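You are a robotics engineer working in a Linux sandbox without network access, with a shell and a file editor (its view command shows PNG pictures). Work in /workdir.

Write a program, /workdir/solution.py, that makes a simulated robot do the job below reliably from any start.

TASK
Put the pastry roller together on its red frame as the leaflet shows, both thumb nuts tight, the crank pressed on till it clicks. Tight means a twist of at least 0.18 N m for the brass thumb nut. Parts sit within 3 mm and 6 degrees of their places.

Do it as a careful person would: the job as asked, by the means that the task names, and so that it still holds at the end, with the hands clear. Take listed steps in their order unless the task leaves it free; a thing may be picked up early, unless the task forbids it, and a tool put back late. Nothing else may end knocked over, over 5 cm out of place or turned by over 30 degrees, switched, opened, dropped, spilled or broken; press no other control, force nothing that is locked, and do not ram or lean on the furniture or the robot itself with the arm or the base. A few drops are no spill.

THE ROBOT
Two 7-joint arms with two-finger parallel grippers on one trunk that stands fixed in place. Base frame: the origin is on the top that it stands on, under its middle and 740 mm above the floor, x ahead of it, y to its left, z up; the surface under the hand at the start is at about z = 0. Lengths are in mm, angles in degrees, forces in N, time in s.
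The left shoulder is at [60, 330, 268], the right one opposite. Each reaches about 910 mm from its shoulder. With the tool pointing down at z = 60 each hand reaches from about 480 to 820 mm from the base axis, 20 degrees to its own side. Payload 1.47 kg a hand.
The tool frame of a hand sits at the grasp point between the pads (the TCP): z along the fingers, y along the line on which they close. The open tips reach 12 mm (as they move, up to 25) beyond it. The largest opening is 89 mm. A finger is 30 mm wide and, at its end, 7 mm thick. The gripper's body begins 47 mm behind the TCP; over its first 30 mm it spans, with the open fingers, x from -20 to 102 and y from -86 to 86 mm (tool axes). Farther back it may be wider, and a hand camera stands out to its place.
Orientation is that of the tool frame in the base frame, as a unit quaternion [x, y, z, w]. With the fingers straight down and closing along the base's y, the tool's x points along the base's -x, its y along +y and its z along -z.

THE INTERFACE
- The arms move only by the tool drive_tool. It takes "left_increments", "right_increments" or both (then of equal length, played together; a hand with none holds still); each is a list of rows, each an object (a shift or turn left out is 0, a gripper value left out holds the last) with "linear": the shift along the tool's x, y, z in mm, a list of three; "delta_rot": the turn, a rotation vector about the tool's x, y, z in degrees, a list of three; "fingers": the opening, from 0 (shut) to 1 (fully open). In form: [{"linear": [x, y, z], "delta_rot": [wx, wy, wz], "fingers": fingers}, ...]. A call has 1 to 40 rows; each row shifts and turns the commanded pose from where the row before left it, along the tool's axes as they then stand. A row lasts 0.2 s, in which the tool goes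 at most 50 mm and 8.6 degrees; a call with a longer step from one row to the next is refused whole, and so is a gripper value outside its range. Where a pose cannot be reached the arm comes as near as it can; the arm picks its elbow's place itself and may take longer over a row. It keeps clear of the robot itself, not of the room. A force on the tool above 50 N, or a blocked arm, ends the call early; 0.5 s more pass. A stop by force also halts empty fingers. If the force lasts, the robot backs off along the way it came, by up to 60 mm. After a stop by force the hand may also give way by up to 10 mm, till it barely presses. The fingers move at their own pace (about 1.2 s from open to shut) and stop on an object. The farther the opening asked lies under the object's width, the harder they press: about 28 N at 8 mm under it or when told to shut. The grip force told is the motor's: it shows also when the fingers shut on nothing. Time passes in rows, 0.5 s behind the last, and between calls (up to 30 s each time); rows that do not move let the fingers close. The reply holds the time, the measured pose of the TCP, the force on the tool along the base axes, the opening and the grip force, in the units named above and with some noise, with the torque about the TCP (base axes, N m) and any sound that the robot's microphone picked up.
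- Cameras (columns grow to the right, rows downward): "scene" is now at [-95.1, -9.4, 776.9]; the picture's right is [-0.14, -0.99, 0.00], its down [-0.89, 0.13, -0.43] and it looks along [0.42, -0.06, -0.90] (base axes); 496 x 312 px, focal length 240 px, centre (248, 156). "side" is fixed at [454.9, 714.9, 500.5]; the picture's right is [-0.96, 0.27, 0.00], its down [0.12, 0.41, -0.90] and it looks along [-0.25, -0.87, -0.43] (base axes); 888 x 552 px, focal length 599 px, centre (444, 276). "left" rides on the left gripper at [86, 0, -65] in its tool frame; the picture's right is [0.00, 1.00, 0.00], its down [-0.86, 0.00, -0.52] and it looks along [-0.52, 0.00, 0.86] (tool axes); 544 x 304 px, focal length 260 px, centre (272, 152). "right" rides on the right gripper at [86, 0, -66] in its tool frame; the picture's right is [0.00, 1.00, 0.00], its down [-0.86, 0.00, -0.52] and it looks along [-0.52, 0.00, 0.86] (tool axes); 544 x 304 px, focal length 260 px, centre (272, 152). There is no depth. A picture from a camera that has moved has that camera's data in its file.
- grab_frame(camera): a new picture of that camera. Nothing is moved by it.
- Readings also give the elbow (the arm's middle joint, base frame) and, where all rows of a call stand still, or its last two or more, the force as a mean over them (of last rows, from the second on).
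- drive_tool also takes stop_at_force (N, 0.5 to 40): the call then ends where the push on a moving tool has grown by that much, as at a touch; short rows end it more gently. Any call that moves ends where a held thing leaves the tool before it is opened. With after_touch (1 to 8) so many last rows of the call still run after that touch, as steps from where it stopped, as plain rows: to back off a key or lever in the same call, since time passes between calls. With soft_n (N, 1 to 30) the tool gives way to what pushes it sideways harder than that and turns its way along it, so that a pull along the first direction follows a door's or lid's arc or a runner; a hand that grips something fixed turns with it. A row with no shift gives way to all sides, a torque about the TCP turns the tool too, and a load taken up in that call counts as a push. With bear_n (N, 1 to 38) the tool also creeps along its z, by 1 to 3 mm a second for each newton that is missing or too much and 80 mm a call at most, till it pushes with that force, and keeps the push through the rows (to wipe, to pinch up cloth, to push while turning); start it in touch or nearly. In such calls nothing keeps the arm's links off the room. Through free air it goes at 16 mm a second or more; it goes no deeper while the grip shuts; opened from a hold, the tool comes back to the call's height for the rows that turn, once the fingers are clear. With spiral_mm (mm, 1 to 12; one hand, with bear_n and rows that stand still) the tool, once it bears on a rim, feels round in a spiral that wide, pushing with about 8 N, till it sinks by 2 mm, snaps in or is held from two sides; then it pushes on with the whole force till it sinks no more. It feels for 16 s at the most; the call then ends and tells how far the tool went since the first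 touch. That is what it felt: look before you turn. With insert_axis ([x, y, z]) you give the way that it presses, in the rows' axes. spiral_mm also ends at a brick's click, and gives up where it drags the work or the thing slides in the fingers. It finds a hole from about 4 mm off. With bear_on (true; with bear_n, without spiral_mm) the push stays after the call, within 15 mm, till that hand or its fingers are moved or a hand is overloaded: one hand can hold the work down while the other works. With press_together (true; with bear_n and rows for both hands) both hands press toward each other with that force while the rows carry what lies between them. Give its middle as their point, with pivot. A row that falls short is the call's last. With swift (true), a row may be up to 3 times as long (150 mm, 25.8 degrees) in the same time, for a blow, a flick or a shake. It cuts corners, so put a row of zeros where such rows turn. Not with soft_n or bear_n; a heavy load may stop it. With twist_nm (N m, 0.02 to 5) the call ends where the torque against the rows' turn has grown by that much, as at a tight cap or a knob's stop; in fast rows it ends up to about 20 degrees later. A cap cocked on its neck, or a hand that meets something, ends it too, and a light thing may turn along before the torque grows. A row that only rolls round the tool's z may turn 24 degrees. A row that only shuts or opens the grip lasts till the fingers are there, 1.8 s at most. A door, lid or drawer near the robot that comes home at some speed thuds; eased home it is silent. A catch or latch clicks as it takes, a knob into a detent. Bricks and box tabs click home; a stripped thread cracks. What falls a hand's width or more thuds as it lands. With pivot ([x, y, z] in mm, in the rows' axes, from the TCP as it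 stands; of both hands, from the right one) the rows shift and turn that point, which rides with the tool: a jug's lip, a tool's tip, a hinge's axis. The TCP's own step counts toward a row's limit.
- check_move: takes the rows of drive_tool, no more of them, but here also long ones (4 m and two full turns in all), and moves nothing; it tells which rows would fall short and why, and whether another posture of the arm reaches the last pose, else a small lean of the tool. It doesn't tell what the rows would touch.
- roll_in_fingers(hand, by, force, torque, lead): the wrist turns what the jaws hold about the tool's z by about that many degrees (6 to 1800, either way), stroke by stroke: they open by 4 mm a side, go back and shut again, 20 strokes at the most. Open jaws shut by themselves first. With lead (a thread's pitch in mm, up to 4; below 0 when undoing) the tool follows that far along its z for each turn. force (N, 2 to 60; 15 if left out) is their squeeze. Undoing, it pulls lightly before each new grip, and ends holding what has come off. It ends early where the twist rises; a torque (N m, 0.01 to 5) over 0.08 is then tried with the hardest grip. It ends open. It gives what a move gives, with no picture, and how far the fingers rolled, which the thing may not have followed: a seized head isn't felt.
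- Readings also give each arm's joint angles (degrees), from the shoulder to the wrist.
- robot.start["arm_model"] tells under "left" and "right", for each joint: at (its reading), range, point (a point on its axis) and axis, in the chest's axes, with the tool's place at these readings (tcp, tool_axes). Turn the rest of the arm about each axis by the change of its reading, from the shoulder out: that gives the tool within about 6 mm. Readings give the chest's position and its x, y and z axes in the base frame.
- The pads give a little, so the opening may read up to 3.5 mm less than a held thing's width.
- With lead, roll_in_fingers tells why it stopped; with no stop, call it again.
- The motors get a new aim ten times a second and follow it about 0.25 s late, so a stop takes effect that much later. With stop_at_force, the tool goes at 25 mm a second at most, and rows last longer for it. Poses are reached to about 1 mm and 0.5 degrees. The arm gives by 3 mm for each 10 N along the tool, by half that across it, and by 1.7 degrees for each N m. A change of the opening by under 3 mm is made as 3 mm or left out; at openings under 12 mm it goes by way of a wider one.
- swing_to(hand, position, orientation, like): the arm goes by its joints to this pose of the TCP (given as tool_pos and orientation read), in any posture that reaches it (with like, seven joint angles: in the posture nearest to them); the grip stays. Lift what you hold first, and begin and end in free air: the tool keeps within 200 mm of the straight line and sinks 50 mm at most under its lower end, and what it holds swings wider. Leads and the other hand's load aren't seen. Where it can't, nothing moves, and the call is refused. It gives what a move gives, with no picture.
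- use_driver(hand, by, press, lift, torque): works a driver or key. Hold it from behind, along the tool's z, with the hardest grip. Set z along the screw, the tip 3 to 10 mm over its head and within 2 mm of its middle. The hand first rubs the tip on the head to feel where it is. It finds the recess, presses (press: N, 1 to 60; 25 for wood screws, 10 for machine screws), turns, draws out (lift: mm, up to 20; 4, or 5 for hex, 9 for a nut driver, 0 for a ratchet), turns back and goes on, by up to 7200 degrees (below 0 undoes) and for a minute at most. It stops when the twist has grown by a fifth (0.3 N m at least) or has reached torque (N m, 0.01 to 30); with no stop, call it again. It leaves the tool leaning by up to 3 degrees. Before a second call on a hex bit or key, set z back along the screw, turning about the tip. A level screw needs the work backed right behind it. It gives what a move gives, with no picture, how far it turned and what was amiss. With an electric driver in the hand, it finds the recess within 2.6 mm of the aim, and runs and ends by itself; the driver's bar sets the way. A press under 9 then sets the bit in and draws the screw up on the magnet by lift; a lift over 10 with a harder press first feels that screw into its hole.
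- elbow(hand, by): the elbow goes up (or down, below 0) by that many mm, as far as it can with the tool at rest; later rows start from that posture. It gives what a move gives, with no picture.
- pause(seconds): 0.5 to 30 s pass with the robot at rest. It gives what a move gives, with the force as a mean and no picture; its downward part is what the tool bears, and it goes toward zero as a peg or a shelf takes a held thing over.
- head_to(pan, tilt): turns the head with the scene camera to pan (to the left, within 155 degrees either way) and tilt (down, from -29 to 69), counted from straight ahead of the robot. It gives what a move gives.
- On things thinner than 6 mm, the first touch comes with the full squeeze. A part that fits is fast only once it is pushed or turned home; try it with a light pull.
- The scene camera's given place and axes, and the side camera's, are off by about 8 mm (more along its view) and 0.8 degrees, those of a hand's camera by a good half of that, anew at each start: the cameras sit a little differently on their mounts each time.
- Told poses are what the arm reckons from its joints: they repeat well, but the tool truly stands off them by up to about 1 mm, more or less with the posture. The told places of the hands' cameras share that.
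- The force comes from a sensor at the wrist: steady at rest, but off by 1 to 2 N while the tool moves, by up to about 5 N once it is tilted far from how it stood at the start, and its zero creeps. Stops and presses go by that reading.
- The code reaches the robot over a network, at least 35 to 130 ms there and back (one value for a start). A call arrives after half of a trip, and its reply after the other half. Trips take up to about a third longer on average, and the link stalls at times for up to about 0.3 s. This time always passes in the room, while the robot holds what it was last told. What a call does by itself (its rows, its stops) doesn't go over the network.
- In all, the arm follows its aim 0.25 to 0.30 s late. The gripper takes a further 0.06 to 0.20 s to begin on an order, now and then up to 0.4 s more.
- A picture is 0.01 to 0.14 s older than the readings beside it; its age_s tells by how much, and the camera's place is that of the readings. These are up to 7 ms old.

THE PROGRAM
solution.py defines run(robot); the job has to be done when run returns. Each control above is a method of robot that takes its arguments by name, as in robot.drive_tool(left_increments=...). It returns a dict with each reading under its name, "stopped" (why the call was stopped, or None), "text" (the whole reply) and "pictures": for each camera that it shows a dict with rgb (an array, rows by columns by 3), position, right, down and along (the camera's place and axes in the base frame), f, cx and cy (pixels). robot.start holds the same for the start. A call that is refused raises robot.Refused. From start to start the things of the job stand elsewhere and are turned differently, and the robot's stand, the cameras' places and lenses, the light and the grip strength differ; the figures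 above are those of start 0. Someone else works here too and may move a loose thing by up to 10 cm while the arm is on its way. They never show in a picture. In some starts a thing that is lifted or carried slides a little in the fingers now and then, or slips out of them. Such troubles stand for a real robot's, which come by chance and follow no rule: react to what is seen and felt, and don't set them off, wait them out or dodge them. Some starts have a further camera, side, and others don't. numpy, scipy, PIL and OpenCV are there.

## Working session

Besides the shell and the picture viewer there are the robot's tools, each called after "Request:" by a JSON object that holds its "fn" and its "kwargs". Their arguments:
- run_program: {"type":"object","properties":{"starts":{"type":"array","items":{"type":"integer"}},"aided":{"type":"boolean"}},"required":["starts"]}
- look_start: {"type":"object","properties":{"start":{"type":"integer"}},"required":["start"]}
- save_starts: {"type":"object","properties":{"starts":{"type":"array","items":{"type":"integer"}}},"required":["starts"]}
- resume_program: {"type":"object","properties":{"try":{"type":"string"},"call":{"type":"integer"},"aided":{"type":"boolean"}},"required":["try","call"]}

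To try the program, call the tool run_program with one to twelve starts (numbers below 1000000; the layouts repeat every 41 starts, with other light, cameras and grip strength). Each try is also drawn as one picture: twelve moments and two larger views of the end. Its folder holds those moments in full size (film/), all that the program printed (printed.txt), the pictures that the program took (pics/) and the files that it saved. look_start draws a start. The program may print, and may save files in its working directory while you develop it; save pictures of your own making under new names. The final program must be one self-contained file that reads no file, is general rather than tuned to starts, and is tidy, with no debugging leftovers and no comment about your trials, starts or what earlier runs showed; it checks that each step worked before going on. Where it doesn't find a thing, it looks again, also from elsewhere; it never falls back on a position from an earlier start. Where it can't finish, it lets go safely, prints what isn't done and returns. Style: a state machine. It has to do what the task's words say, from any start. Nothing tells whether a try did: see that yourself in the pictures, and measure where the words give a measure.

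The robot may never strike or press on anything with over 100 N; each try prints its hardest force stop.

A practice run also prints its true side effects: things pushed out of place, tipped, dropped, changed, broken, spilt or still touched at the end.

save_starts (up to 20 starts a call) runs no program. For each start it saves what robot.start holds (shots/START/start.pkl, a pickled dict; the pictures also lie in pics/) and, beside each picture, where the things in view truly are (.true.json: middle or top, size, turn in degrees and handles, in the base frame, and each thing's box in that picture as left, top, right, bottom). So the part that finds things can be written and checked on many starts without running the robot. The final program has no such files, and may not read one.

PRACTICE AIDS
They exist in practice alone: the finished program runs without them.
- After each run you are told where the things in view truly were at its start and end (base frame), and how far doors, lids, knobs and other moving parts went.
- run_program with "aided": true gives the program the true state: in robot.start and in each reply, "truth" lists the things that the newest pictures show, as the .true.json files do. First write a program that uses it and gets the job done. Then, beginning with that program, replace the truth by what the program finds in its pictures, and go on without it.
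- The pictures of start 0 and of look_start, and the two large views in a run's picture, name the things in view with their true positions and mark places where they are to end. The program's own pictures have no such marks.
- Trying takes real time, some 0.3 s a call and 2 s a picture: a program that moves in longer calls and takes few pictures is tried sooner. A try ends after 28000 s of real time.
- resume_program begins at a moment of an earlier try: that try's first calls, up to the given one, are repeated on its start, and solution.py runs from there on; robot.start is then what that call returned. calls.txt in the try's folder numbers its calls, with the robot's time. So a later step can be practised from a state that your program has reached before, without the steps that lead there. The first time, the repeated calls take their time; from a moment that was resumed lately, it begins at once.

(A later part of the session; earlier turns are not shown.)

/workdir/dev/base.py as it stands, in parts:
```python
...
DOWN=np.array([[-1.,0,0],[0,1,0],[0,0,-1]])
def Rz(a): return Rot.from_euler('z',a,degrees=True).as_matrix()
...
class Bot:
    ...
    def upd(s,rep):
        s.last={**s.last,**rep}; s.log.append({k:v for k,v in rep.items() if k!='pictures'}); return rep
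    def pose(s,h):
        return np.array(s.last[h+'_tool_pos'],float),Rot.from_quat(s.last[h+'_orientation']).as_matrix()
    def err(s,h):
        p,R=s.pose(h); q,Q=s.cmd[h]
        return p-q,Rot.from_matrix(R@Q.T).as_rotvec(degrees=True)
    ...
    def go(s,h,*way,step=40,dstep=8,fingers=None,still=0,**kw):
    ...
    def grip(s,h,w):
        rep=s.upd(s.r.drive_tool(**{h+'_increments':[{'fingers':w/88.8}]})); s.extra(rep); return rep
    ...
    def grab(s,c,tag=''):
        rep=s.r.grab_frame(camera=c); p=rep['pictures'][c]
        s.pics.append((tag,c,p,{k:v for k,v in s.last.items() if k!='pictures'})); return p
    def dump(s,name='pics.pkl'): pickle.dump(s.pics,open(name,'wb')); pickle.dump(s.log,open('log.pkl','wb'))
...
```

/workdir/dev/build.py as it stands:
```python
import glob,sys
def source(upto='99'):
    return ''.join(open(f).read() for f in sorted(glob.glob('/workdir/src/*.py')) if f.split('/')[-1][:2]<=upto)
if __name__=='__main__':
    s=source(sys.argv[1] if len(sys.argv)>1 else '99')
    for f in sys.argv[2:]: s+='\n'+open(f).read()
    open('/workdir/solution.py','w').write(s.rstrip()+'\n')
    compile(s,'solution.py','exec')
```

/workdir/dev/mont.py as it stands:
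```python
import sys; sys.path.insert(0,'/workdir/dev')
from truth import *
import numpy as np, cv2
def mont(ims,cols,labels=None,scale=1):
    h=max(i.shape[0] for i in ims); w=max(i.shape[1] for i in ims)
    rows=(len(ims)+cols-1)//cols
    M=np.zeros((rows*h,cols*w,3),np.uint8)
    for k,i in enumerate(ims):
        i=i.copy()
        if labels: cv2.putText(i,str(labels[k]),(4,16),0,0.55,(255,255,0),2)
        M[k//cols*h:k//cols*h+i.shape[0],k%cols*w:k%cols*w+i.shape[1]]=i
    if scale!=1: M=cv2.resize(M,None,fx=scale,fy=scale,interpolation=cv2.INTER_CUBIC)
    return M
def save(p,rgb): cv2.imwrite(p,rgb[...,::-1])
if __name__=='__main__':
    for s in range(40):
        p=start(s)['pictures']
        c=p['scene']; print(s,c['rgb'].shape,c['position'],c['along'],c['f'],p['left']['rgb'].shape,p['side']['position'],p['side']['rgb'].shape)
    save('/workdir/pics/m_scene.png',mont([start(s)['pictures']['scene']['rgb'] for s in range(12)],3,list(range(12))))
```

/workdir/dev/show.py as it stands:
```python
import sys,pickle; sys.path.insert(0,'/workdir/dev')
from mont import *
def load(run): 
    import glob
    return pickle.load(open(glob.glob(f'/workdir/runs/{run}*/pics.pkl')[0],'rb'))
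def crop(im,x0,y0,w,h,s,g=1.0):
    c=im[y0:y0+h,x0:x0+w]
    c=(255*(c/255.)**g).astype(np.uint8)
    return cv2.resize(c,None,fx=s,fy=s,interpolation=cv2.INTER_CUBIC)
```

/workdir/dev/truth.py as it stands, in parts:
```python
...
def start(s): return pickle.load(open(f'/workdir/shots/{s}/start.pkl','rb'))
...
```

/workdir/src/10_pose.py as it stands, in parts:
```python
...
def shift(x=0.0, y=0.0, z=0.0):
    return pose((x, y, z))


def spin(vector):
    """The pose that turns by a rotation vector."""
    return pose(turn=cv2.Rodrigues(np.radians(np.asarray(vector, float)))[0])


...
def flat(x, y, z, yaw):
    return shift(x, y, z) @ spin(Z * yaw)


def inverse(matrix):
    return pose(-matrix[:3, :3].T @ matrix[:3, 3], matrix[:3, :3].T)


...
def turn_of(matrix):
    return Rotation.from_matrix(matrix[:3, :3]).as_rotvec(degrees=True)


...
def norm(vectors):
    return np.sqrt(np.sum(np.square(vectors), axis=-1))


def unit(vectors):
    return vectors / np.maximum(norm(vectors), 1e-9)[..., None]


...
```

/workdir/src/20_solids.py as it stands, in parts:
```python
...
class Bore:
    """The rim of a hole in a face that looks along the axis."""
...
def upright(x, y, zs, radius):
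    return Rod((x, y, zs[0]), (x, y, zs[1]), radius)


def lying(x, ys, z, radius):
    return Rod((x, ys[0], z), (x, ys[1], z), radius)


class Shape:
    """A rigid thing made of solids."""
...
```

View /workdir/pics/b.png

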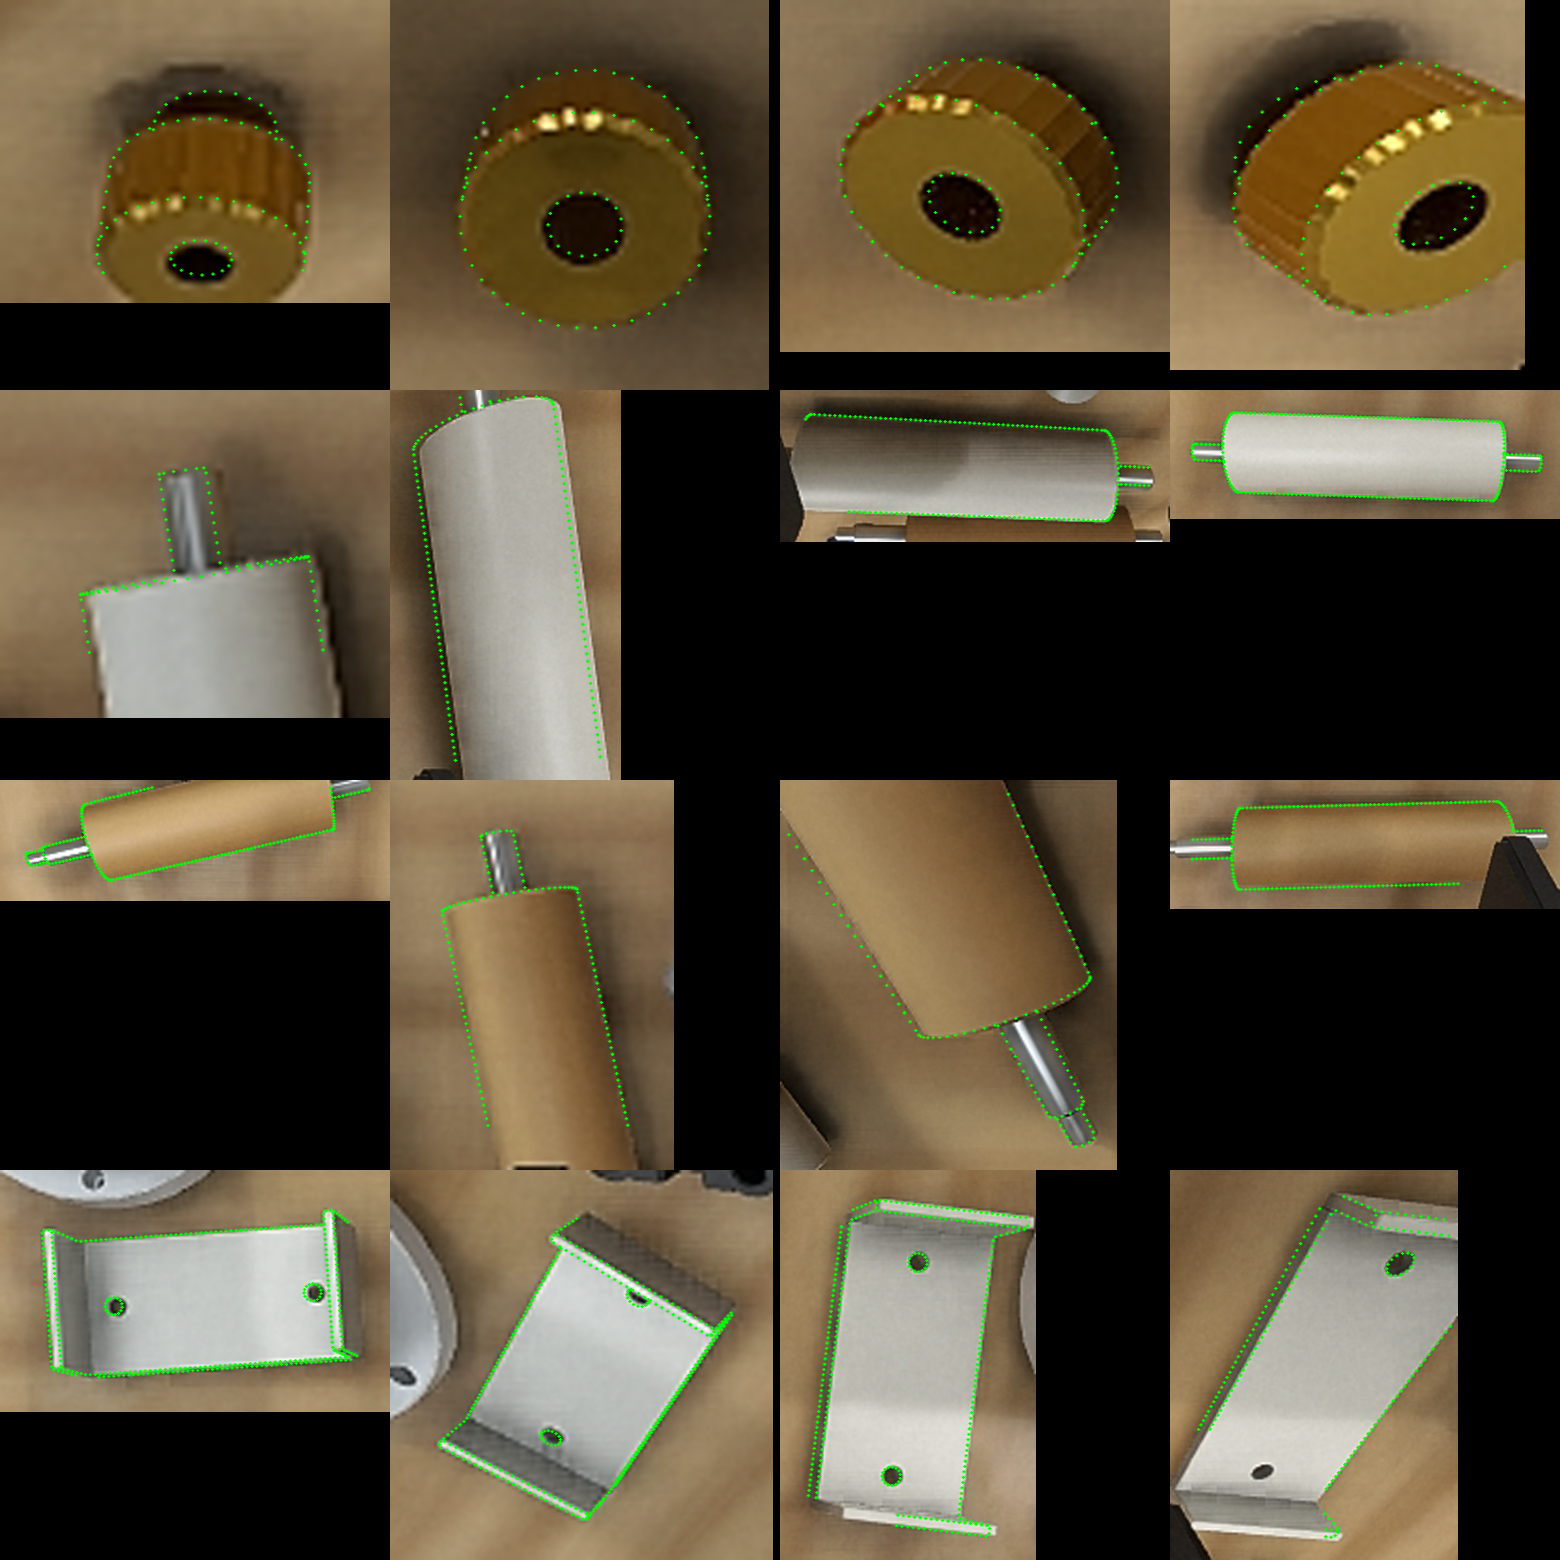

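View /workdir/pics/c.png

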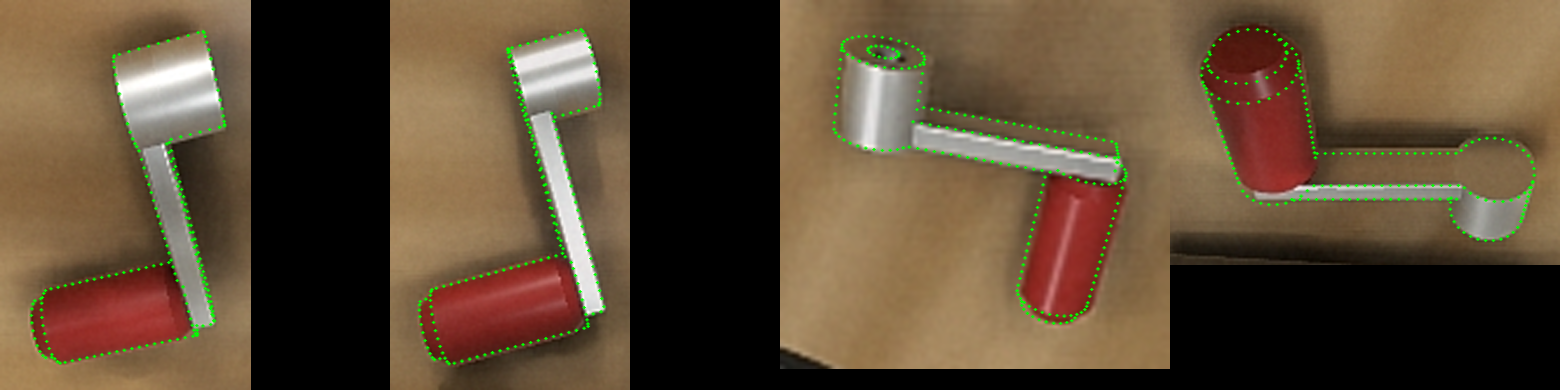

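```bash
cd /workdir && cat > dev/kin1.py <<'E'
from geo import *
S={'left':np.array([60,330,268.]),'right':np.array([60,-330,268.])}
SG={'left':np.array([-1,1,-1,1,-1,1,-1]),'right':np.ones(7)}
LIM=np.array([[-175.0, 175.0], [-116.0, 118.0], [-175.0, 175.0], [-3.0, 181.0], [-175.0, 175.0], [-95.0, 178.0], [-175.0, 175.0]])
UP=np.array([52.5,0,293]);FO=np.array([-77.5,0,342.5]);HA=np.array([-76,0,246.8])
def rot(ax,a): return Rotation.from_rotvec(np.multiply.outer(a,ax),degrees=True).as_matrix()
def fk(h,q):
    q=np.array(q)*SG[h]; R3=rot(Z,q[0])@rot(Y,q[1])@rot(Z,q[2]); E=S[h]+R3@UP; R4=R3@rot(Y,q[3]); W=E+R4@FO
    R6=R4@rot(Z,q[4])@rot(Y,q[5]); return pose(W+R6@HA,R6@rot(Z,q[6]+180)),E,W
def ik(h,T):
    q7=np.arange(-174,175,3.); R6=T[:3,:3]@rot(Z,-q7-180); W=T[:3,3]-R6@HA-S[h]; d=norm(W); u=unit(W)
    c=(d*d-UP@UP-FO@FO)/(2*norm(UP)*norm(FO)); ok=np.abs(c)<1
    q4=np.degrees(np.arccos(np.clip(c,-1,1))+np.arctan2(UP[0],UP[2])-np.arctan2(FO[0],FO[2]))
    ul=unit(np.einsum('nji,j->ni',rot(Y,q4),UP)+FO); a=R6[:,:,1]
    e1=unit(u-a*np.sum(u*a,1)[:,None]); e2=np.cross(a,e1); k=ul[:,2]/np.sum(u*e1,1); ok&=np.abs(k)<1; k=np.clip(k,-1,1)
    out=[]
    for s in(-1,1):
        f=e1*k[:,None]+s*e2*np.sqrt(1-k*k)[:,None]; x=unit(u-f*ul[:,2:])*np.sign(ul[:,:1])
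        R4=np.stack([x,np.cross(f,x),f],2); R3=R4@rot(Y,-q4); M=R4.transpose(0,2,1)@R6
        q5=np.degrees(np.arctan2(-M[:,0,1],M[:,1,1])); q6=np.degrees(np.arctan2(-M[:,2,0],M[:,2,2]))
        for t in(-1,1):
            q=np.c_[np.degrees(np.arctan2(t*R3[:,1,2],t*R3[:,0,2])),t*np.degrees(np.arccos(np.clip(R3[:,2,2],-1,1))),np.degrees(np.arctan2(t*R3[:,2,1],-t*R3[:,2,0])),q4,q5,q6,q7]*SG[h]
            out.append(q[ok&np.all((q>LIM[:,0])&(q<LIM[:,1]),1)])
    return np.concatenate(out)
DN=spin(Y*180)
if __name__=='__main__':
    L=pickle.load(open('/workdir/runs/007_start0/log.pkl','rb'))
    for r in L[::25]:
        for h in S:
            T,E,W=fk(h,r[h+'_joint angles']); print(h,T[:3,3]-r[h+'_tool_pos'],E-r[h+'_elbow'],turn_of(pose(turn=T[:3,:3]@Rotation.from_quat(r[h+'_orientation']).as_matrix().T)))
    for r in(140,170,220):
        T=flat(60+r,-330,35,180)@DN; Q=ik('right',T); print(r,len(Q))
        for q in Q[::len(Q)//10]:
            T2,E,W=fk('right',q); print(q.round(),norm(T2[:3,3]-T[:3,3]).round(2),E.round(),W.round())
E
cd dev && python3 kin1.py; cd ..; cat dev/base.py > solution.py; cat >> solution.py <<'E'
def run(robot):
    import sys; sys.stdout=open('out.txt','w')
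    b=Bot(robot)
    h='right'
    t=time.time()
    b.go(h,([380,-430,330],Rz(90)@DOWN),([380,-430,330],Rz(180)@DOWN),([330,-380,220],Rz(180)@DOWN))
    print(b.last['right_joint angles'])
    for P in ([193,-381],[205,-423],[212,-329],[164,-250],[120,-473],[128,-204],[31,-192],[94,30]):
        for yaw in (90,135,180,225,270):
            R=Rz(yaw)@DOWN
            rows,_=b.rows(h,[(P+[220],R),(P+[38],R)],step=1000,dstep=179)
            t=time.time(); rep=robot.check_move(right_increments=rows)
            print(P,yaw,round(time.time()-t,2),{k:v for k,v in rep.items() if k!='text'} if yaw==90 and P[0]==193 else '',rep['text'])
    for P,yaw in (([205,-423],160),([212,-329],180),([193,-381],150)):
        R=Rz(yaw)@DOWN
        for z in(220,140,70,220):
            rep=b.go(h,(P+[z],R)); print(P,z,*b.err(h),rep['right_joint angles'],rep['right_elbow'],rep['right_contact_force'])
        b.grab('side',f'{P}')
    rep=b.go(h,([330,-380,220],Rz(180)@DOWN)); print(rep['right_joint angles'],rep['right_elbow'])
    rep=b.upd(robot.elbow(hand=h,by=200)); print(rep['text'])
    h='left'
    for yaw,w in((0,88.8),(0,15),(90,15),(90,88.8)):
        b.go(h,([400,350,330],Rz(yaw)@DOWN)); b.grip(h,w); b.grab('side',f'g{yaw}_{w}')
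    b.dump()
E
```

```text
left [-0.07 -0.22  0.03] [ 0.12 -0.56 -0.36] [ 0.02 -0.08  0.02]
right [ 0.16 -0.02  0.33] [0.29 0.18 0.57] [ 0.05 -0.04 -0.05]
left [-0.19  0.26 -0.12] [ 0.07  0.44 -0.45] [ 0.02 -0.01 -0.06]
right [0.3  0.43 0.33] [ 0.3   0.32 -0.53] [ 0.05 -0.04  0.05]
left [0.23 0.19 0.01] [ 0.05  0.53 -0.11] [-0.12  0.02  0.01]
right [0.2  0.33 0.33] [0.3  0.42 0.47] [ 0.05 -0.04  0.05]
left [-0.41  0.17 -0.23] [ 0.21  0.19 -0.41] [-0.01  0.11 -0.02]
right [0.3  0.53 0.33] [ 0.2   0.42 -0.73] [-0.06 -0.04  0.05]
140 124
[  19.   -9.  -16.  165.  174.  -23. -171.] 0.0 [  69. -342.  565.] [ 275. -318.  282.]
[  66.  -18.  -51.  168.  149.  -27. -135.] 0.0 [  74. -399.  557.] [ 254. -276.  282.]
[ 89. -40. -66. 174. 120. -43. -99.] 0.0 [ 105. -503.  506.] [ 212. -255.  282.]
[ -91.  -44.   67.  175. -118.  -46.   96.] 0.0 [ 111. -143.  494.] [ 208. -406.  282.]
[ -68.  -19.   52.  168. -146.  -28.  132.] 0.0 [  75. -255.  556.] [ 251. -386.  282.]
[ -25.   -9.   21.  165. -172.  -24.  168.] 0.0 [  69. -314.  565.] [ 274. -346.  282.]
[-119.   16.  132.  167.  153.  -26. -141.] 0.0 [  72. -388.  560.] [ 259. -282.  282.]
[ -95.   34.  117.  173.  126.  -38. -105.] 0.0 [  95. -479.  523.] [ 220. -257.  282.]
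[  85.   53. -109.  176. -112.  -55.   90.] 0.0 [ 128. -110.  457.] [ 200. -406.  282.]
[ 108.   21. -125.  169. -142.  -29.  126.] 0.0 [  77. -242.  552.] [ 245. -391.  282.]
[ 144.   10. -151.  166. -168.  -24.  162.] 0.0 [  70. -305.  564.] [ 272. -353.  282.]
170 116
[  42.   -4.  -40.  159.  173.  -24. -171.] 0.0 [  96. -342.  563.] [ 305. -318.  282.]
[  81.  -15.  -68.  162.  149.  -27. -138.] 0.0 [  99. -393.  556.] [ 286. -279.  282.]
[  94.  -36.  -73.  167.  121.  -41. -105.] 0.0 [ 120. -485.  515.] [ 250. -257.  282.]
[ -96.  -43.   75.  169. -116.  -47.   99.] 0.0 [ 130. -147.  492.] [ 242. -405.  282.]
[ -84.  -17.   69.  163. -144.  -28.  132.] 0.0 [ 101. -255.  553.] [ 281. -386.  282.]
[ -57.   -6.   53.  160. -169.  -24.  165.] 0.0 [  97. -310.  563.] [ 303. -350.  282.]
[-104.   11.  114.  161.  155.  -26. -147.] 0.0 [  98. -377.  559.] [ 294. -289.  282.]
[ -90.   28.  108.  166.  129.  -35. -114.] 0.0 [ 110. -452.  535.] [ 261. -261.  282.]
[  80.   61. -101.  171. -105.  -63.   90.] 0.0 [155. -91. 417.] [ 230. -406.  282.]
[  93.   22. -110.  164. -137.  -31.  123.] 0.0 [ 104. -234.  546.] [ 271. -394.  282.]
[ 111.    8. -118.  160. -162.  -25.  156.] 0.0 [  97. -297.  561.] [ 299. -361.  282.]
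220 175
[ 148.   -6. -145.  149.  173.  -26. -171.] 0.0 [ 136. -343.  555.] [ 355. -318.  282.]
[ 105.  -27.  -90.  155.  130.  -36. -120.] 0.0 [ 146. -444.  529.] [ 318. -264.  282.]
[-105.  -32.   88.  156. -124.  -40.  114.] 0.0 [ 150. -195.  518.] [ 311. -399.  282.]
[-133.   -7.  129.  150. -168.  -26.  165.] 0.0 [ 136. -308.  555.] [ 353. -350.  282.]
[ -73.   21.   87.  154.  138.  -32. -129.] 0.0 [ 141. -418.  540.] [ 328. -271.  282.]
[  75.   42.  -94.  158. -115.  -48.  105.] 0.0 [ 160. -154.  486.] [ 300. -403.  282.]
[  59.   10.  -66.  150. -161.  -27.  156.] 0.0 [ 137. -295.  553.] [ 349. -361.  282.]
[-20. -27.  31. 178.  29.  29. -18.] 0.0 [ -17. -273.  550.] [ 208. -307.  282.]
[ 39. -35. -57. 176. -52.  37.  33.] 0.0 [ -22. -454.  526.] [ 216. -371.  282.]
[ 156.   28. -144.  177.   33.   30.  -21.] 0.0 [ -17. -262.  547.] [ 209. -303.  282.]
[-134.   42.  114.  174.  -61.   44.   39.] 0.0 [ -28. -492.  501.] [ 221. -378.  282.]
```

Request:
{"fn": "run_program", "kwargs": {"starts": [0]}}

```text
start 0: the program ran to its end; ended at 44 s after 70 calls; force stops 0; side effects: none; picture: runs/008_start0/film.png
truly, at the start (base frame, mm): bearing block middle [266.0, 285.0, 15.0], turned 63.0 degrees; bearing block middle [434.0, 80.0, 15.0], turned -17.0 degrees; roller spacer middle [401.0, -126.0, 5.0], turned 155.0 degrees; bearing block middle [150.0, -175.0, 15.0], turned 127.0 degrees; bearing block middle [165.0, 166.0, 15.0], turned 44.0 degrees; roller spacer middle [146.0, -51.0, 5.0], turned -49.0 degrees; wooden drive roller middle [320.0, -207.0, 18.0], turned -79.0 degrees; white top roller middle [362.0, -294.0, 18.0], turned -82.0 degrees; roller bridge middle [314.0, 134.0, 12.0], turned -176.0 degrees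; feed chute middle [161.0, -287.0, 9.0], turned -87.0 degrees; brass thumb nut middle [94.0, 30.0, 9.0], turned -5.0 degrees; brass thumb nut middle [394.0, 12.0, 9.0], turned 163.0 degrees; roller crank middle [371.0, -379.0, 10.0], turned 15.0 degrees; pastry roller leaflet middle [568.0, -67.0, 133.0], turned -90.0 degrees; pink tiffin tier middle [275.0, -560.0, 15.0], turned 0.0 degrees; blue tiffin lid middle [275.0, -688.0, 14.0], turned 0.0 degrees
truly, at the end (base frame, mm): bearing block middle [266.0, 285.0, 15.0], turned 63.0 degrees; bearing block middle [434.0, 80.0, 15.0], turned -17.0 degrees; roller spacer middle [401.0, -126.0, 5.0], turned 155.0 degrees; bearing block middle [150.0, -175.0, 15.0], turned 127.0 degrees; bearing block middle [165.0, 166.0, 15.0], turned 44.0 degrees; roller spacer middle [146.0, -51.0, 5.0], turned -49.0 degrees; wooden drive roller middle [320.0, -207.0, 18.0], turned -79.0 degrees; white top roller middle [362.0, -294.0, 18.0], turned -82.0 degrees; roller bridge middle [314.0, 134.0, 12.0], turned -176.0 degrees; feed chute middle [161.0, -287.0, 9.0], turned -87.0 degrees; brass thumb nut middle [94.0, 30.0, 9.0], turned -5.0 degrees; brass thumb nut middle [394.0, 12.0, 9.0], turned 163.0 degrees; roller crank middle [371.0, -379.0, 10.0], turned 15.0 degrees; pink tiffin tier middle [275.0, -560.0, 15.0], turned 0.0 degrees; green stamp shell middle [390.0, 370.0, 17.0], turned -100.0 degrees; yellow stamp shell middle [310.0, 370.0, 17.0], turned -90.0 degrees
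```

```bash
cd /workdir && cut -c1-420 runs/008_start0/out.txt | grep -v '^left_\|^right_[focg]\|^chest' | awk 'NR<3 || NR%2==0 || NR>41'; python3 -c "
import sys; sys.path.insert(0,'dev')
from show import *
P=load('008')
ims=[crop(p[2]['rgb'],140,0,500,400,1,0.7) for p in P]
save('pics/a.png',mont(ims[1:],3))
"
```

```text
[-16.2, -40.0, 4.9, 152.5, 3.4, 67.5, -13.7]
[193, -381] 90 1.38 {'stopped': None, 'right hand would fall short': "row 2 (row 2: the arm would meet the robot's body; short by 182.0 mm and 1.0 degrees; no clear posture reaches the last pose from here; it does with the tool turned by [0.0, 15.0, 0.0] degrees about the base axes)", 'pictures': {}} right hand would fall short: row 2 (row 2: the arm would meet the robot's body; short by 182.0 mm and 1.0 degrees; no 
[193, -381] 180 0.67  right hand would fall short: row 2 (row 2: joint 2, 4 at its end (1 is at the shoulder); short by 58.0 mm and 0.0 degrees; another posture of the arm reaches the last pose)
[193, -381] 270 0.87  right hand would fall short: row 2 (row 2: the arm would meet the robot's body; short by 182.0 mm and 0.0 degrees; no clear posture reaches the last pose from here; it does with the tool turned by [0.0, 15.0, 0.0] degrees about the base axes)
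[205, -423] 135 0.67  every row is in reach
[205, -423] 225 0.19  every row is in reach
[212, -329] 90 0.91  right hand would fall short: row 2 (row 2: the arm would meet the robot's body; short by 108.0 mm and 0.0 degrees; no clear posture reaches the last pose from here; it does with the tool turned by [-11.0, 11.0, 0.0] degrees about the base axes)
[212, -329] 180 0.62  right hand would fall short: row 2 (row 2: joint 2, 4 at its end (1 is at the shoulder); short by 43.0 mm and 0.0 degrees; another posture of the arm reaches the last pose)
[212, -329] 270 1.11  right hand would fall short: row 2 (row 2: the arm would meet the robot's body; short by 109.0 mm and 0.0 degrees; no clear posture reaches the last pose from here; it does with the tool turned by [0.0, 15.0, 0.0] degrees about the base axes)
[164, -250] 135 0.81  right hand would fall short: row 1, 2 (row 1: the arm would meet the robot's body; short by 23.0 mm and 5.0 degrees; no clear posture reaches the last pose from here)
[164, -250] 225 0.98  right hand would fall short: row 2 (row 2: joint 2, 4 at its end (1 is at the shoulder); short by 70.0 mm and 0.0 degrees; another posture of the arm reaches the last pose)
[120, -473] 90 1.05  right hand would fall short: row 2 (row 2: joint 2, 4 at its end (1 is at the shoulder); short by 35.0 mm and 0.0 degrees; another posture of the arm reaches the last pose)
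[120, -473] 180 0.76  right hand would fall short: row 2 (row 2: joint 2, 4 at its end (1 is at the shoulder); short by 35.0 mm and 0.0 degrees; another posture of the arm reaches the last pose)
[120, -473] 270 0.89  right hand would fall short: row 2 (row 2: the arm would meet the robot's body; short by 171.0 mm and 0.0 degrees; no clear posture reaches the last pose from here; it does with the tool turned by [0.0, 15.0, 0.0] degrees about the base axes)
[128, -204] 135 0.69  right hand would fall short: row 1, 2 (row 1: the arm would meet the robot's body; short by 67.0 mm and 12.0 degrees; no clear posture reaches the last pose from here; it does with the tool turned by [-15.0, 0.0, 0.0] degrees about the base axes)
[128, -204] 225 1.1  right hand would fall short: row 2 (row 2: joint 2, 4 at its end (1 is at the shoulder); short by 56.0 mm and 0.0 degrees; another posture of the arm reaches the last pose)
[31, -192] 90 1.0  right hand would fall short: row 1, 2 (row 1: the arm would meet the robot's body; short by 183.0 mm and 47.0 degrees; no clear posture reaches the last pose from here; it does with the tool turned by [-21.0, -21.0, 0.0] degrees about the base axes)
[31, -192] 180 1.05  right hand would fall short: row 1, 2 (row 1: the arm would meet the robot's body; short by 142.0 mm and 0.0 degrees; no clear posture reaches the last pose from here; it does with the tool turned by [-11.0, -11.0, 0.0] degrees about the base axes)
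[31, -192] 270 1.09  right hand would fall short: row 1, 2 (row 1: the arm would meet the robot's body; short by 139.0 mm and 36.0 degrees; another posture of the arm reaches the last pose)
[94, 30] 135 1.56  right hand would fall short: row 2 (row 2: the arm would meet the robot's body; short by 24.0 mm and 0.0 degrees; no clear posture reaches the last pose from here; it does with the tool turned by [-21.0, 21.0, 0.0] degrees about the base axes)
[94, 30] 225 0.26  every row is in reach
[205, -423] 220 [ 0.7  0.6 -0.2] [ 0.32 -0.17 -0.04] [-29.0, -68.3, -2.7, 164.3, -2.2, 84.0, -9.8] [-162.1, -210.1, 425.1] [0.2, -0.2, -0.1]
[205, -423] 140 [-0.3  0.1  0.2] [0.13 0.09 0.08] [-29.5, -68.1, -3.7, 177.1, -3.5, 71.2, -9.8] [-161.0, -209.1, 425.9] [0.1, 0.4, 0.0]
[205, -423] 70 [0.6 1.  0.3] [ 0.45 -0.08 -0.04] [6.5, -82.2, -63.0, 181.0, -62.7, 81.7, 27.3] [-219.9, -409.1, 331.0] [0.1, 0.2, 0.1]
[205, -423] 220 [0.4 0.4 0.3] [-0.02 -0.11  0.08] [21.6, -84.3, -32.1, 161.1, -32.6, 100.2, 31.4] [-196.9, -462.2, 342.0] [0.2, 0.1, -0.1]
[212, -329] 220 [-0.4  0.1  0.2] [-0.11 -0.11  0.23] [36.1, -81.1, -21.5, 164.4, -21.4, 95.6, 30.3] [-156.1, -511.9, 361.1] [0.0, -0.2, -0.6]
[212, -329] 140 [0.1 0.8 0.3] [0.23 0.   0.  ] [29.4, -85.1, -30.4, 177.8, -30.2, 86.8, 28.3] [-178.1, -495.1, 338.1] [-0.1, 0.1, 0.1]
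   TEXT right hand out of reach, approached as far as the arm can: row 2 (row 2: joint 2, 4 at its end (1 is at the shoulder); short by 11.0 mm and 0.0 degrees)
[212, -329] 70 [ 1.4  0.9 11.8] [ 0.34  0.23 -0.11] [48.0, -115.8, -70.0, 181.1, -69.1, 115.3, 49.4] [-85.1, -565.1, 157.0] [0.2, -0.2, -0.1]
[212, -329] 220 [ 1.9  1.1 11.7] [ 0.    0.   -0.11] [65.7, -92.7, -30.7, 159.5, -32.9, 110.2, 54.8] [-37.1, -609.9, 299.1] [0.2, 0.1, -0.3]
[193, -381] 220 [ 2.1 -0.1 10.9] [ 0.25  0.05 -0.16] [49.4, -97.4, -30.1, 159.7, -33.0, 114.7, 68.7] [-113.0, -572.0, 275.0] [0.0, -0.3, -0.2]
[193, -381] 140 [ 1.6  0.5 11.5] [ 0.09  0.33 -0.02] [34.5, -103.8, -42.1, 173.5, -43.2, 108.8, 60.0] [-162.1, -526.0, 235.8] [-0.1, -0.1, 0.1]
   TEXT right hand out of reach, approached as far as the arm can: row 2 (row 2: joint 2, 4 at its end (1 is at the shoulder); short by 11.0 mm and 0.0 degrees)
[193, -381] 70 [ 2.5  0.  22.3] [ 0.23  0.41 -0.13] [27.4, -115.6, -63.7, 181.0, -62.8, 115.4, 58.7] [-162.1, -498.1, 162.1] [0.2, 0.1, -0.4]
[193, -381] 220 [ 3.8  0.3 22.5] [ 0.06  0.22 -0.02] [42.7, -91.3, -27.8, 158.4, -29.6, 110.4, 62.2] [-139.1, -546.9, 308.0] [0.2, -0.1, -0.4]
[66.9, -74.5, -48.6, 143.5, -46.9, 99.9, 40.0] [-11.0, -596.1, 379.9]
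clock: 29.3
right_tool_pos: [333.9, -380.2, 241.3]
right_joint angles: [2.8, -40.0, -10.8, 148.3, -7.3, 71.8, -3.2]
right_elbow: [-88.0, -346.9, 526.0]
right hand out of reach, approached as far as the arm can: row 1
head pan, tilt: [-8.3, 64.6]
```

View /workdir/pics/a.png

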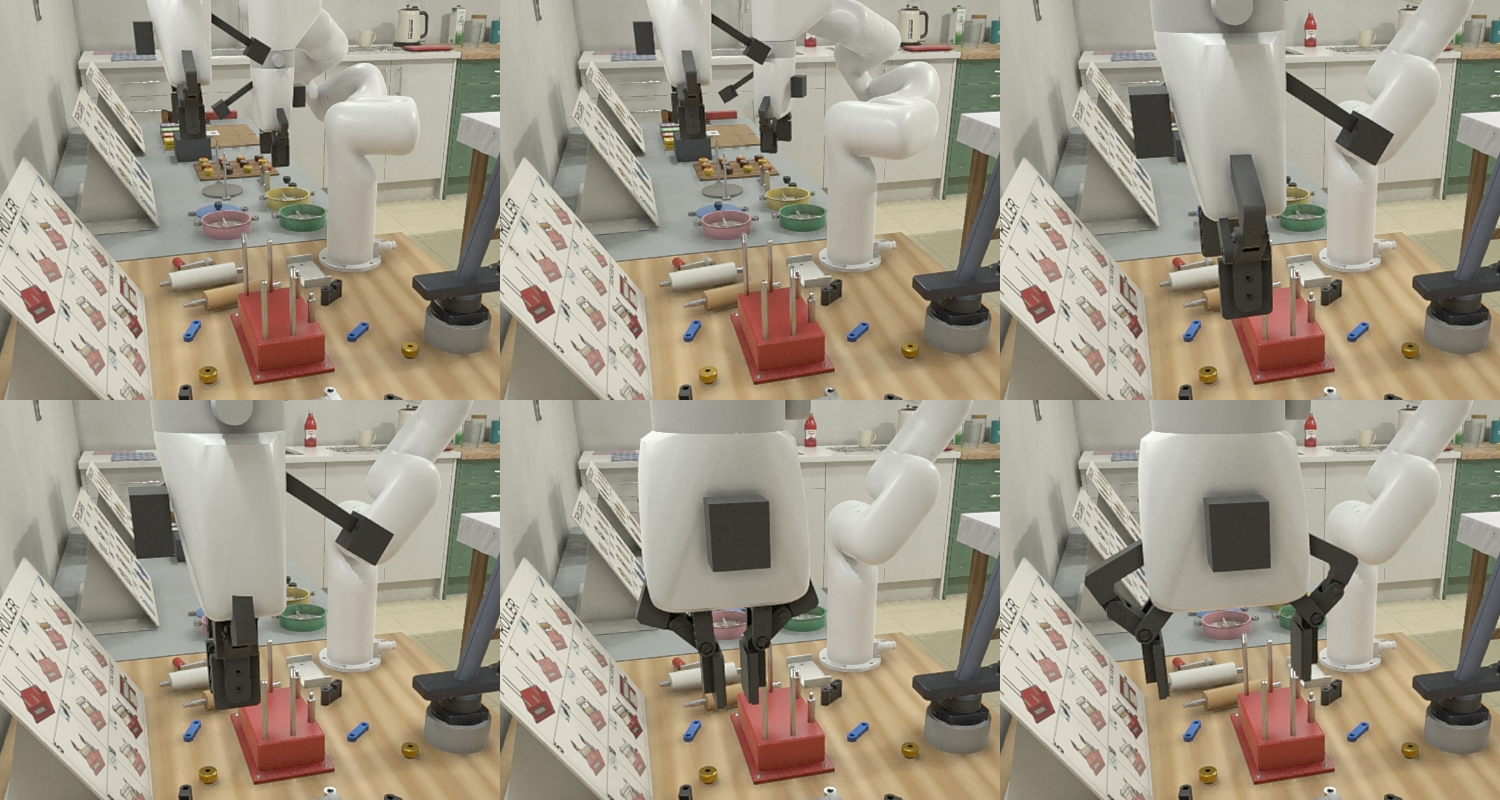

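```bash
cd /workdir && cat > src/30_things.py <<'E'

# ---------------------------------------------------------------- the things of the job
#
# A part's own axes are the frame's when it is in place: the rollers lie along y, the crank is
# on the side of -y, the chute on the side of -x and z is up.

SIDE_Y, POST_X, POST_RADIUS = 70.0, 20.0, 4.0
DECK_Z, SHORT_POST_Z, STUD_Z = 54.0, 146.0, 162.0
PEG_X, PEG_Y, PEG_SHOULDER_Z, PEG_Z = -56.0, 40.0, 92.5, 99.0
BLOCK_HEIGHT, SPACER_HEIGHT, BRIDGE_HEIGHT, NUT_HEIGHT = 30.0, 9.0, 24.0, 18.0
NOTCH_Z, SHAFT_RADIUS, ROLLER_RADIUS = 19.0, 4.5, 18.0
STUB_ROOT_Y, STUB_END_Y, CRANK_THROW = -90.0, -100.0, 52.0


def pin(x, y, low, high, radius):
    return [upright(x, y, (low, high - 1.2), radius), upright(x, y, (high - 2.2, high), radius - 1.2)]


def post_height(x, y):
    return STUD_Z if x * y < 0 else SHORT_POST_Z


def link(y, height):
    """The two bosses that slide over a pair of posts, and their holes."""
    return ([upright(x, y, (0, height), 7.9) for x in (-POST_X, POST_X)],
            [Bore((x, y, height), Z, 4.4) for x in (-POST_X, POST_X)])


def frame_shapes():
    body = [Box((-74.8, 44.8), (-99.8, 99.8), (0.3, 7), 0.5), Box((-65.5, 33.3), (-81.5, 81.5), (4, DECK_Z), 2)]
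    pins = []
    for side in (-1, 1):
        for x in (-POST_X, POST_X):
            pins += pin(x, side * SIDE_Y, DECK_Z - 3, post_height(x, side), POST_RADIUS - 0.1)
        pins += [upright(PEG_X, side * PEG_Y, (DECK_Z - 3, PEG_SHOULDER_Z), 5.9)]
        pins += pin(PEG_X, side * PEG_Y, PEG_SHOULDER_Z - 3, PEG_Z, 3)
    return Shape(body), Shape(body + pins)


def block_shape():
    bosses, holes = link(0, BLOCK_HEIGHT)
    web = [Box((-20, 20), (-7, 7), (0, NOTCH_Z))]
    web += [Box(xs, (-7, 7), (0, BLOCK_HEIGHT)) for xs in ((-20, -5.5), (5.5, 20))]
    return Shape(bosses + web, holes)


def spacer_shape():
    bosses, holes = link(0, SPACER_HEIGHT)
    return Shape(bosses + [Box((-20, 20), (-7, 7), (0, SPACER_HEIGHT))], holes)


def bridge_shape():
    solids, holes = [Box((-10.6, 10.6), (-SIDE_Y, SIDE_Y), (16, BRIDGE_HEIGHT - 0.2))], []
    for y in (-SIDE_Y, SIDE_Y):
        bosses, bores = link(y, BRIDGE_HEIGHT)
        solids += bosses + [Box((-20, 20), (y - 7, y + 7), (0, BRIDGE_HEIGHT))]
        holes += bores
    return Shape(solids, holes)


def roller_shape(driven):
    solids = [lying(0, (-60.2, 60.2), 0, ROLLER_RADIUS),
              lying(0, (STUB_ROOT_Y if driven else -81, 81), 0, SHAFT_RADIUS)]
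    return Shape(solids + [lying(0, (STUB_END_Y, STUB_ROOT_Y + 1), 0, 3)] * driven)


def chute_shape():
    walls = [Box((-27, 27), ys, (0, 18)) for ys in ((-56, -52.5), (52.5, 56))]
    return Shape([Box((-27, 27), (-56, 56), (0, 4))] + walls, [Bore((0, y, 4), Z, 3.5) for y in (-PEG_Y, PEG_Y)])


def nut_shape():
    return Shape([upright(0, 0, (0, 7), 8), upright(0, 0, (6.3, NUT_HEIGHT - 0.7), 12.8)],
                 [Bore((0, 0, NUT_HEIGHT), Z, 4)])


def crank_shape():
    return Shape([lying(0, (-18, 0), 0, 9.8), Box((0, 58), (-18, -12), (-5.5, 5.5)),
                  lying(CRANK_THROW, (-52, -18), 0, 9.8), lying(CRANK_THROW, (-56, -51), 0, 7)],
                 [Bore((0, 0, 0), Y, 3.6)])


def tip_reach(opening):
    """How far the finger tips stand beyond the TCP."""
    return math.sqrt(59.0 ** 2 - (opening / 2 - 7.5) ** 2) - 34.0


def finger_solids(opening):
    gap, tip = opening / 2, tip_reach(opening)
    steps = ((0, 7.5, tip - 14, tip), (0, 13, tip - 32, tip - 14), (-4, 25, tip - 44, tip - 32),
             (-4, 45, -75, tip - 44))
    return [Box((-15, 15), sorted((side * (gap + inner), side * (gap + outer))), (back, front))
            for side in (-1, 1) for inner, outer, back, front in steps]


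def hand_shape(opening):
    return Shape(finger_solids(opening) + [
        Box((-21, 21), (-50, 50), (-77, -47)), Box((-38, 38), (-53, 53), (-160, -77)),
        Box((-62, -35), (-19, 19), (-125, -77)), Box((68, 104), (-17, 17), (-85, -48)),
        Box((30, 80), (-9, 9), (-115, -70)), upright(0, 0, (-290, -160), 46)])


FRAME_BODY, FRAME = frame_shapes()

E
cat > src/50_arm.py <<'E'

# ---------------------------------------------------------------- the arms

FINGERS_DOWN = spin(Y * 180)
FULL_OPENING = 88.8
UPPER_ARM, FOREARM, WRIST = np.array([[52.5, 0, 293], [-77.5, 0, 342.5], [-76, 0, 246.8]])


def turns(axis, angles):
    """Rotation matrices about one axis, for one angle or many."""
    angles = np.radians(angles)[..., None, None]
    cross = np.cross(np.eye(3), axis)
    return np.eye(3) + np.sin(angles) * cross + (1 - np.cos(angles)) * (cross @ cross)


class Kinematics:
    """The postures of one arm, with its elbow up."""

    def __init__(self, model, chest):
        self.shoulder = np.array(model["point"][0]) + chest
        self.signs = np.where(np.arange(7) % 2, 1.0, np.sign(model["axis"][0][2]))
        self.limits = np.array(model["range"])

    def tool(self, joints):
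        matrices = [turns(axis, angle) for axis, angle in zip((Z, Y, Z, Y, Z, Y, Z), joints * self.signs)]
        upper = matrices[0] @ matrices[1] @ matrices[2]
        lower = upper @ matrices[3]
        wrist = lower @ matrices[4] @ matrices[5]
        return pose(self.shoulder + upper @ UPPER_ARM + lower @ FOREARM + wrist @ WRIST,
                    wrist @ matrices[6] @ turns(Z, 180.0))

    def postures(self, tool):
        """Joint angles that reach a pose, for a fan of angles of the last joint."""
        last = np.arange(-172.0, 173.0, 2.0)
        wrist = tool[:3, :3] @ turns(Z, -last - 180)
        reach = tool[:3, 3] - wrist @ WRIST - self.shoulder
        cosine = (norm(reach) ** 2 - UPPER_ARM @ UPPER_ARM - FOREARM @ FOREARM) / (2 * norm(UPPER_ARM) * norm(FOREARM))
        bend = np.degrees(np.arccos(np.clip(cosine, -1, 1)) + math.atan2(UPPER_ARM[0], UPPER_ARM[2])
                          - math.atan2(FOREARM[0], FOREARM[2]))
        local, reach, hinge = unit(UPPER_ARM @ turns(Y, bend) + FOREARM), unit(reach), wrist[:, :, 1]
        first = unit(reach - hinge * np.sum(reach * hinge, 1)[:, None])
        share = local[:, 2:] / np.sum(reach * first, 1)[:, None]
        valid = (np.abs(cosine) < 1) & (np.abs(share[:, 0]) < 1)
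        found = []
        for side in (-1, 1):
            forward = first * share + side * np.cross(hinge, first) * np.sqrt(np.maximum(1 - share ** 2, 0))
            across = unit(reach - forward * local[:, 2:]) * np.sign(local[:, :1])
            lower = np.stack([across, np.cross(forward, across), forward], 2)
            upper, rest = lower @ turns(Y, -bend), lower.transpose(0, 2, 1) @ wrist
            lean = np.where(upper[:, 2, 0] > 0, -1.0, 1.0)
            angles = np.degrees([np.arctan2(lean * upper[:, 1, 2], lean * upper[:, 0, 2]),
                                 lean * np.arccos(np.clip(upper[:, 2, 2], -1, 1)),
                                 np.arctan2(lean * upper[:, 2, 1], -lean * upper[:, 2, 0]), np.radians(bend),
                                 np.arctan2(-rest[:, 0, 1], rest[:, 1, 1]),
                                 np.arctan2(-rest[:, 2, 0], rest[:, 2, 2]), np.radians(last)])
            found.append((angles.T * self.signs)[valid])
        return np.concatenate(found)

    def best(self, tool):
        """The most natural posture for a pose and its strain; (None, inf) where there is none."""
        joints = self.postures(tool)
        room = np.minimum(joints - self.limits[:, 0], self.limits[:, 1] - joints)
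        swivel = np.abs(joints[:, 2] * np.sin(np.radians(joints[:, 1])))
        fit = (room.min(1) > 3) & (swivel < 20) & (np.abs(joints[:, 4]) < 110) & (joints[:, 5] > 8)
        fit &= (joints[:, 3] > 36) & (np.abs(joints[:, 0]) < 160)
        if not fit.any():
            return None, math.inf
        strain = np.sum(np.maximum(1 - room / (30, 30, 30, 25, 30, 30, 50), 0) ** 2, 1) * 4
        strain += (swivel / 12) ** 2 + (joints[:, 2] / 120) ** 2 + (joints[:, 4] / 90) ** 2
        strain += np.maximum(1 - (joints[:, 3] - 23) / 40, 0) ** 2 * 6 + np.maximum(1 - joints[:, 5] / 30, 0) ** 2 * 3
        pick = np.argmin(np.where(fit, strain, math.inf))
        return joints[pick], strain[pick]


class Trouble(Exception):
    """A step did not go as planned."""


class Arm:
    """One arm with its gripper and camera."""

    def __init__(self, robot, hand):
        self.robot, self.hand = robot, hand
        self.kinematics = Kinematics(robot.start["arm_model"][hand], np.array(robot.start["chest position"]))
        self.mount = Mount()
        self.take(robot.start)
        self.aim = self.tool

    def take(self, reply):
        """Notes the readings of a reply."""
        def reading(name):
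            return np.array(reply[f"{self.hand}_{name}"], float)

        self.tool = pose(reading("tool_pos"), Rotation.from_quat(reading("orientation")).as_matrix())
        self.force, self.torque, self.joints = reading("contact_force"), reading("ft_torque"), reading("joint angles")
        self.opening, self.squeeze = float(reading("grip_width")), float(reading("grip_force"))
        self.stopped, self.text = reply["stopped"], reply["text"]
        self.short = f"{self.hand} hand out of reach" in self.text

    def call(self, control, **arguments):
        """Runs a control that decides by itself where the tool ends."""
        self.take(getattr(self.robot, control)(hand=self.hand, **arguments))
        self.aim = self.tool

    def rows(self, way, stride, swing=8.4):
        """The rows that lead from the commanded pose through the poses of a way."""
        rows, at = [], self.aim
        for goal in way:
            step, turn = goal[:3, 3] - at[:3, 3], turn_of(inverse(at) @ goal)
            count = max(1, math.ceil(norm(step) / stride), math.ceil(norm(turn) / swing))
            for k in range(count):
                axes = (at @ spin(turn * k / count))[:3, :3]
                rows.append({"linear": (step @ axes / count).tolist(), "delta_rot": (turn / count).tolist()})
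            at = goal
        return rows

    def drive(self, *way, stride=45.0, opening=None, rest=0, **options):
        """Moves through the poses of a way; True if it got to the end."""
        rows = self.rows(way, stride) + [{} for _ in range(rest)]
        if opening is not None:
            rows[0]["fingers"] = min(opening / FULL_OPENING, 1.0)
        for first in range(0, len(rows), 40):
            self.take(self.robot.drive_tool(**{f"{self.hand}_increments": rows[first:first + 40]}, **options))
            if self.stopped or self.short:
                self.aim = self.tool
                return False
        self.aim = way[-1] if way else self.aim
        return True

    def go(self, *way, **options):
        """Moves through free air."""
        if not self.drive(*way, **options):
            raise Trouble(f"the {self.hand} arm: {self.stopped or 'a pose is out of reach'}")
        if norm(self.tool[:3, 3] - self.aim[:3, 3]) > 2.5:
            self.aim = self.tool

    def reaches(self, *way):
        """Asks the robot whether it can follow a way."""
        rows = self.rows(way, 400.0, 90.0)
        return "fall short" not in self.robot.check_move(**{f"{self.hand}_increments": rows[:40]})["text"]

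    def grip(self, opening):
        self.drive(opening=opening, rest=1)

    def arc(self, goal, floor):
        """A way to a pose that turns the joints evenly and stays above a height."""
        joints, _ = self.kinematics.best(goal)
        if joints is None:
            raise Trouble(f"the {self.hand} arm has no posture for a pose")
        first, last = self.kinematics.tool(self.joints), self.kinematics.tool(joints)
        count = 1 + int(max(norm(goal[:3, 3] - first[:3, 3]) / 42, norm(turn_of(inverse(first) @ goal)) / 8,
                            abs(joints[6] - self.joints[6]) / 8))
        way = []
        for share in np.arange(1, count) / count:
            between = self.kinematics.tool(self.joints + share * (joints - self.joints))
            between[:3, 3] += (1 - share) * (self.aim - first)[:3, 3] + share * (goal - last)[:3, 3]
            between[2, 3] = max((1 - share) * self.aim[2, 3] + share * goal[2, 3], floor)
            way.append(between)
        return way + [goal]

    def look(self):
        return View(self.robot.grab_frame(camera=self.hand)["pictures"][self.hand], self.mount, self.tool, self.opening)

E
cat > src/40_vision.py <<'E'

# ---------------------------------------------------------------- pictures

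CAMERA_IN_TOOL = pose((86, 0, -65), np.array([[0, 1, 0], [-0.8566, 0, -0.516], [-0.516, 0, 0.8566]]).T)


class Mount:
    """How a hand camera truly sits, relative to where it is told to be."""

    def __init__(self):
        self.error = np.zeros(6)
        self.known = False


class View:
    def __init__(self, picture, mount, tool, opening):
        self.picture, self.mount, self.tool, self.opening = picture, mount, tool, opening

E
cat > dev/logwrap.py <<'E'
import sys as _sys, pickle as _pickle, time as _time, traceback as _tb
_shots=[]; _calls=[]; _t0=_time.time()
class _Spy:
    def __init__(s,robot): s._r=robot; s.start=robot.start; s.Refused=robot.Refused; s.n=0; s.last=dict(robot.start)
    def __getattr__(s,name):
        f=getattr(s._r,name)
        def g(**kw):
            t=_time.time(); rep=f(**kw); s.n+=1
            rd={k:v for k,v in rep.items() if k!='pictures'}
            if 'clock' in rep: s.last=rd
            _calls.append((s.n,name,kw,rd,_time.time()-t))
            if name=='grab_frame': _shots.append((s.n,kw['camera'],rep['pictures'][kw['camera']],{k:v for k,v in s.last.items() if k!='pictures'}))
            if name=='check_move':
                if 'every row' not in rep['text']: print(f'  [{s.n}] check:',rep['text'][:260])
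            elif name!='grab_frame':
                for l in rep['text'].split('\n'):
                    if not l.startswith(('clock','left_','right_','chest','head','left joints allow','right joints allow','stops so far','truth')): print(f'  [{s.n}] TEXT',l[:260])
            return rep
        return g
def _wrap(main):
    def run(robot):
        global SPY
        out=_sys.stdout; _sys.stdout=open('out.txt','w',buffering=1); SPY=_Spy(robot)
        np.set_printoptions(precision=2,suppress=True,linewidth=200)
        try: main(SPY)
        except Exception: _tb.print_exc(file=_sys.stdout); out.write(_tb.format_exc()[-600:])
        finally:
            print('real',round(_time.time()-_t0),'cpu',round(_time.process_time()))
            _sys.stdout.close(); _sys.stdout=out
            _pickle.dump(_shots,open('pics.pkl','wb')); _pickle.dump(_calls,open('log.pkl','wb'))
            print(''.join(open('out.txt').readlines()[-2:])[-300:])
    return run
E
cat > dev/e_survey.py <<'E'
def viewpoint(camera, yaw, tilt):
    R=spin(Z*yaw)@spin(Y*tilt)@FINGERS_DOWN
    return shift(*(np.array(camera)-R[:3,:3]@CAMERA_IN_TOOL[:3,3]))@R
def main(robot):
    L,R=Arm(robot,'left'),Arm(robot,'right')
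    for arm,ys,park in ((R,(-240,-420,-600),None),(L,(-80,90,260),None)):
        if arm is R:
            L.go(*L.arc(viewpoint((320,300,400),90,10),280),opening=0)
        for y in ys:
            arm.go(*arm.arc(viewpoint((320,y,370),90,22),260),opening=0,rest=1)
            arm.look(); print(arm.hand,y,arm.joints,arm.kinematics.best(arm.aim))
run=_wrap(main)
E
python3 dev/build.py 99 dev/logwrap.py dev/e_survey.py
```

```text
(no output)
```

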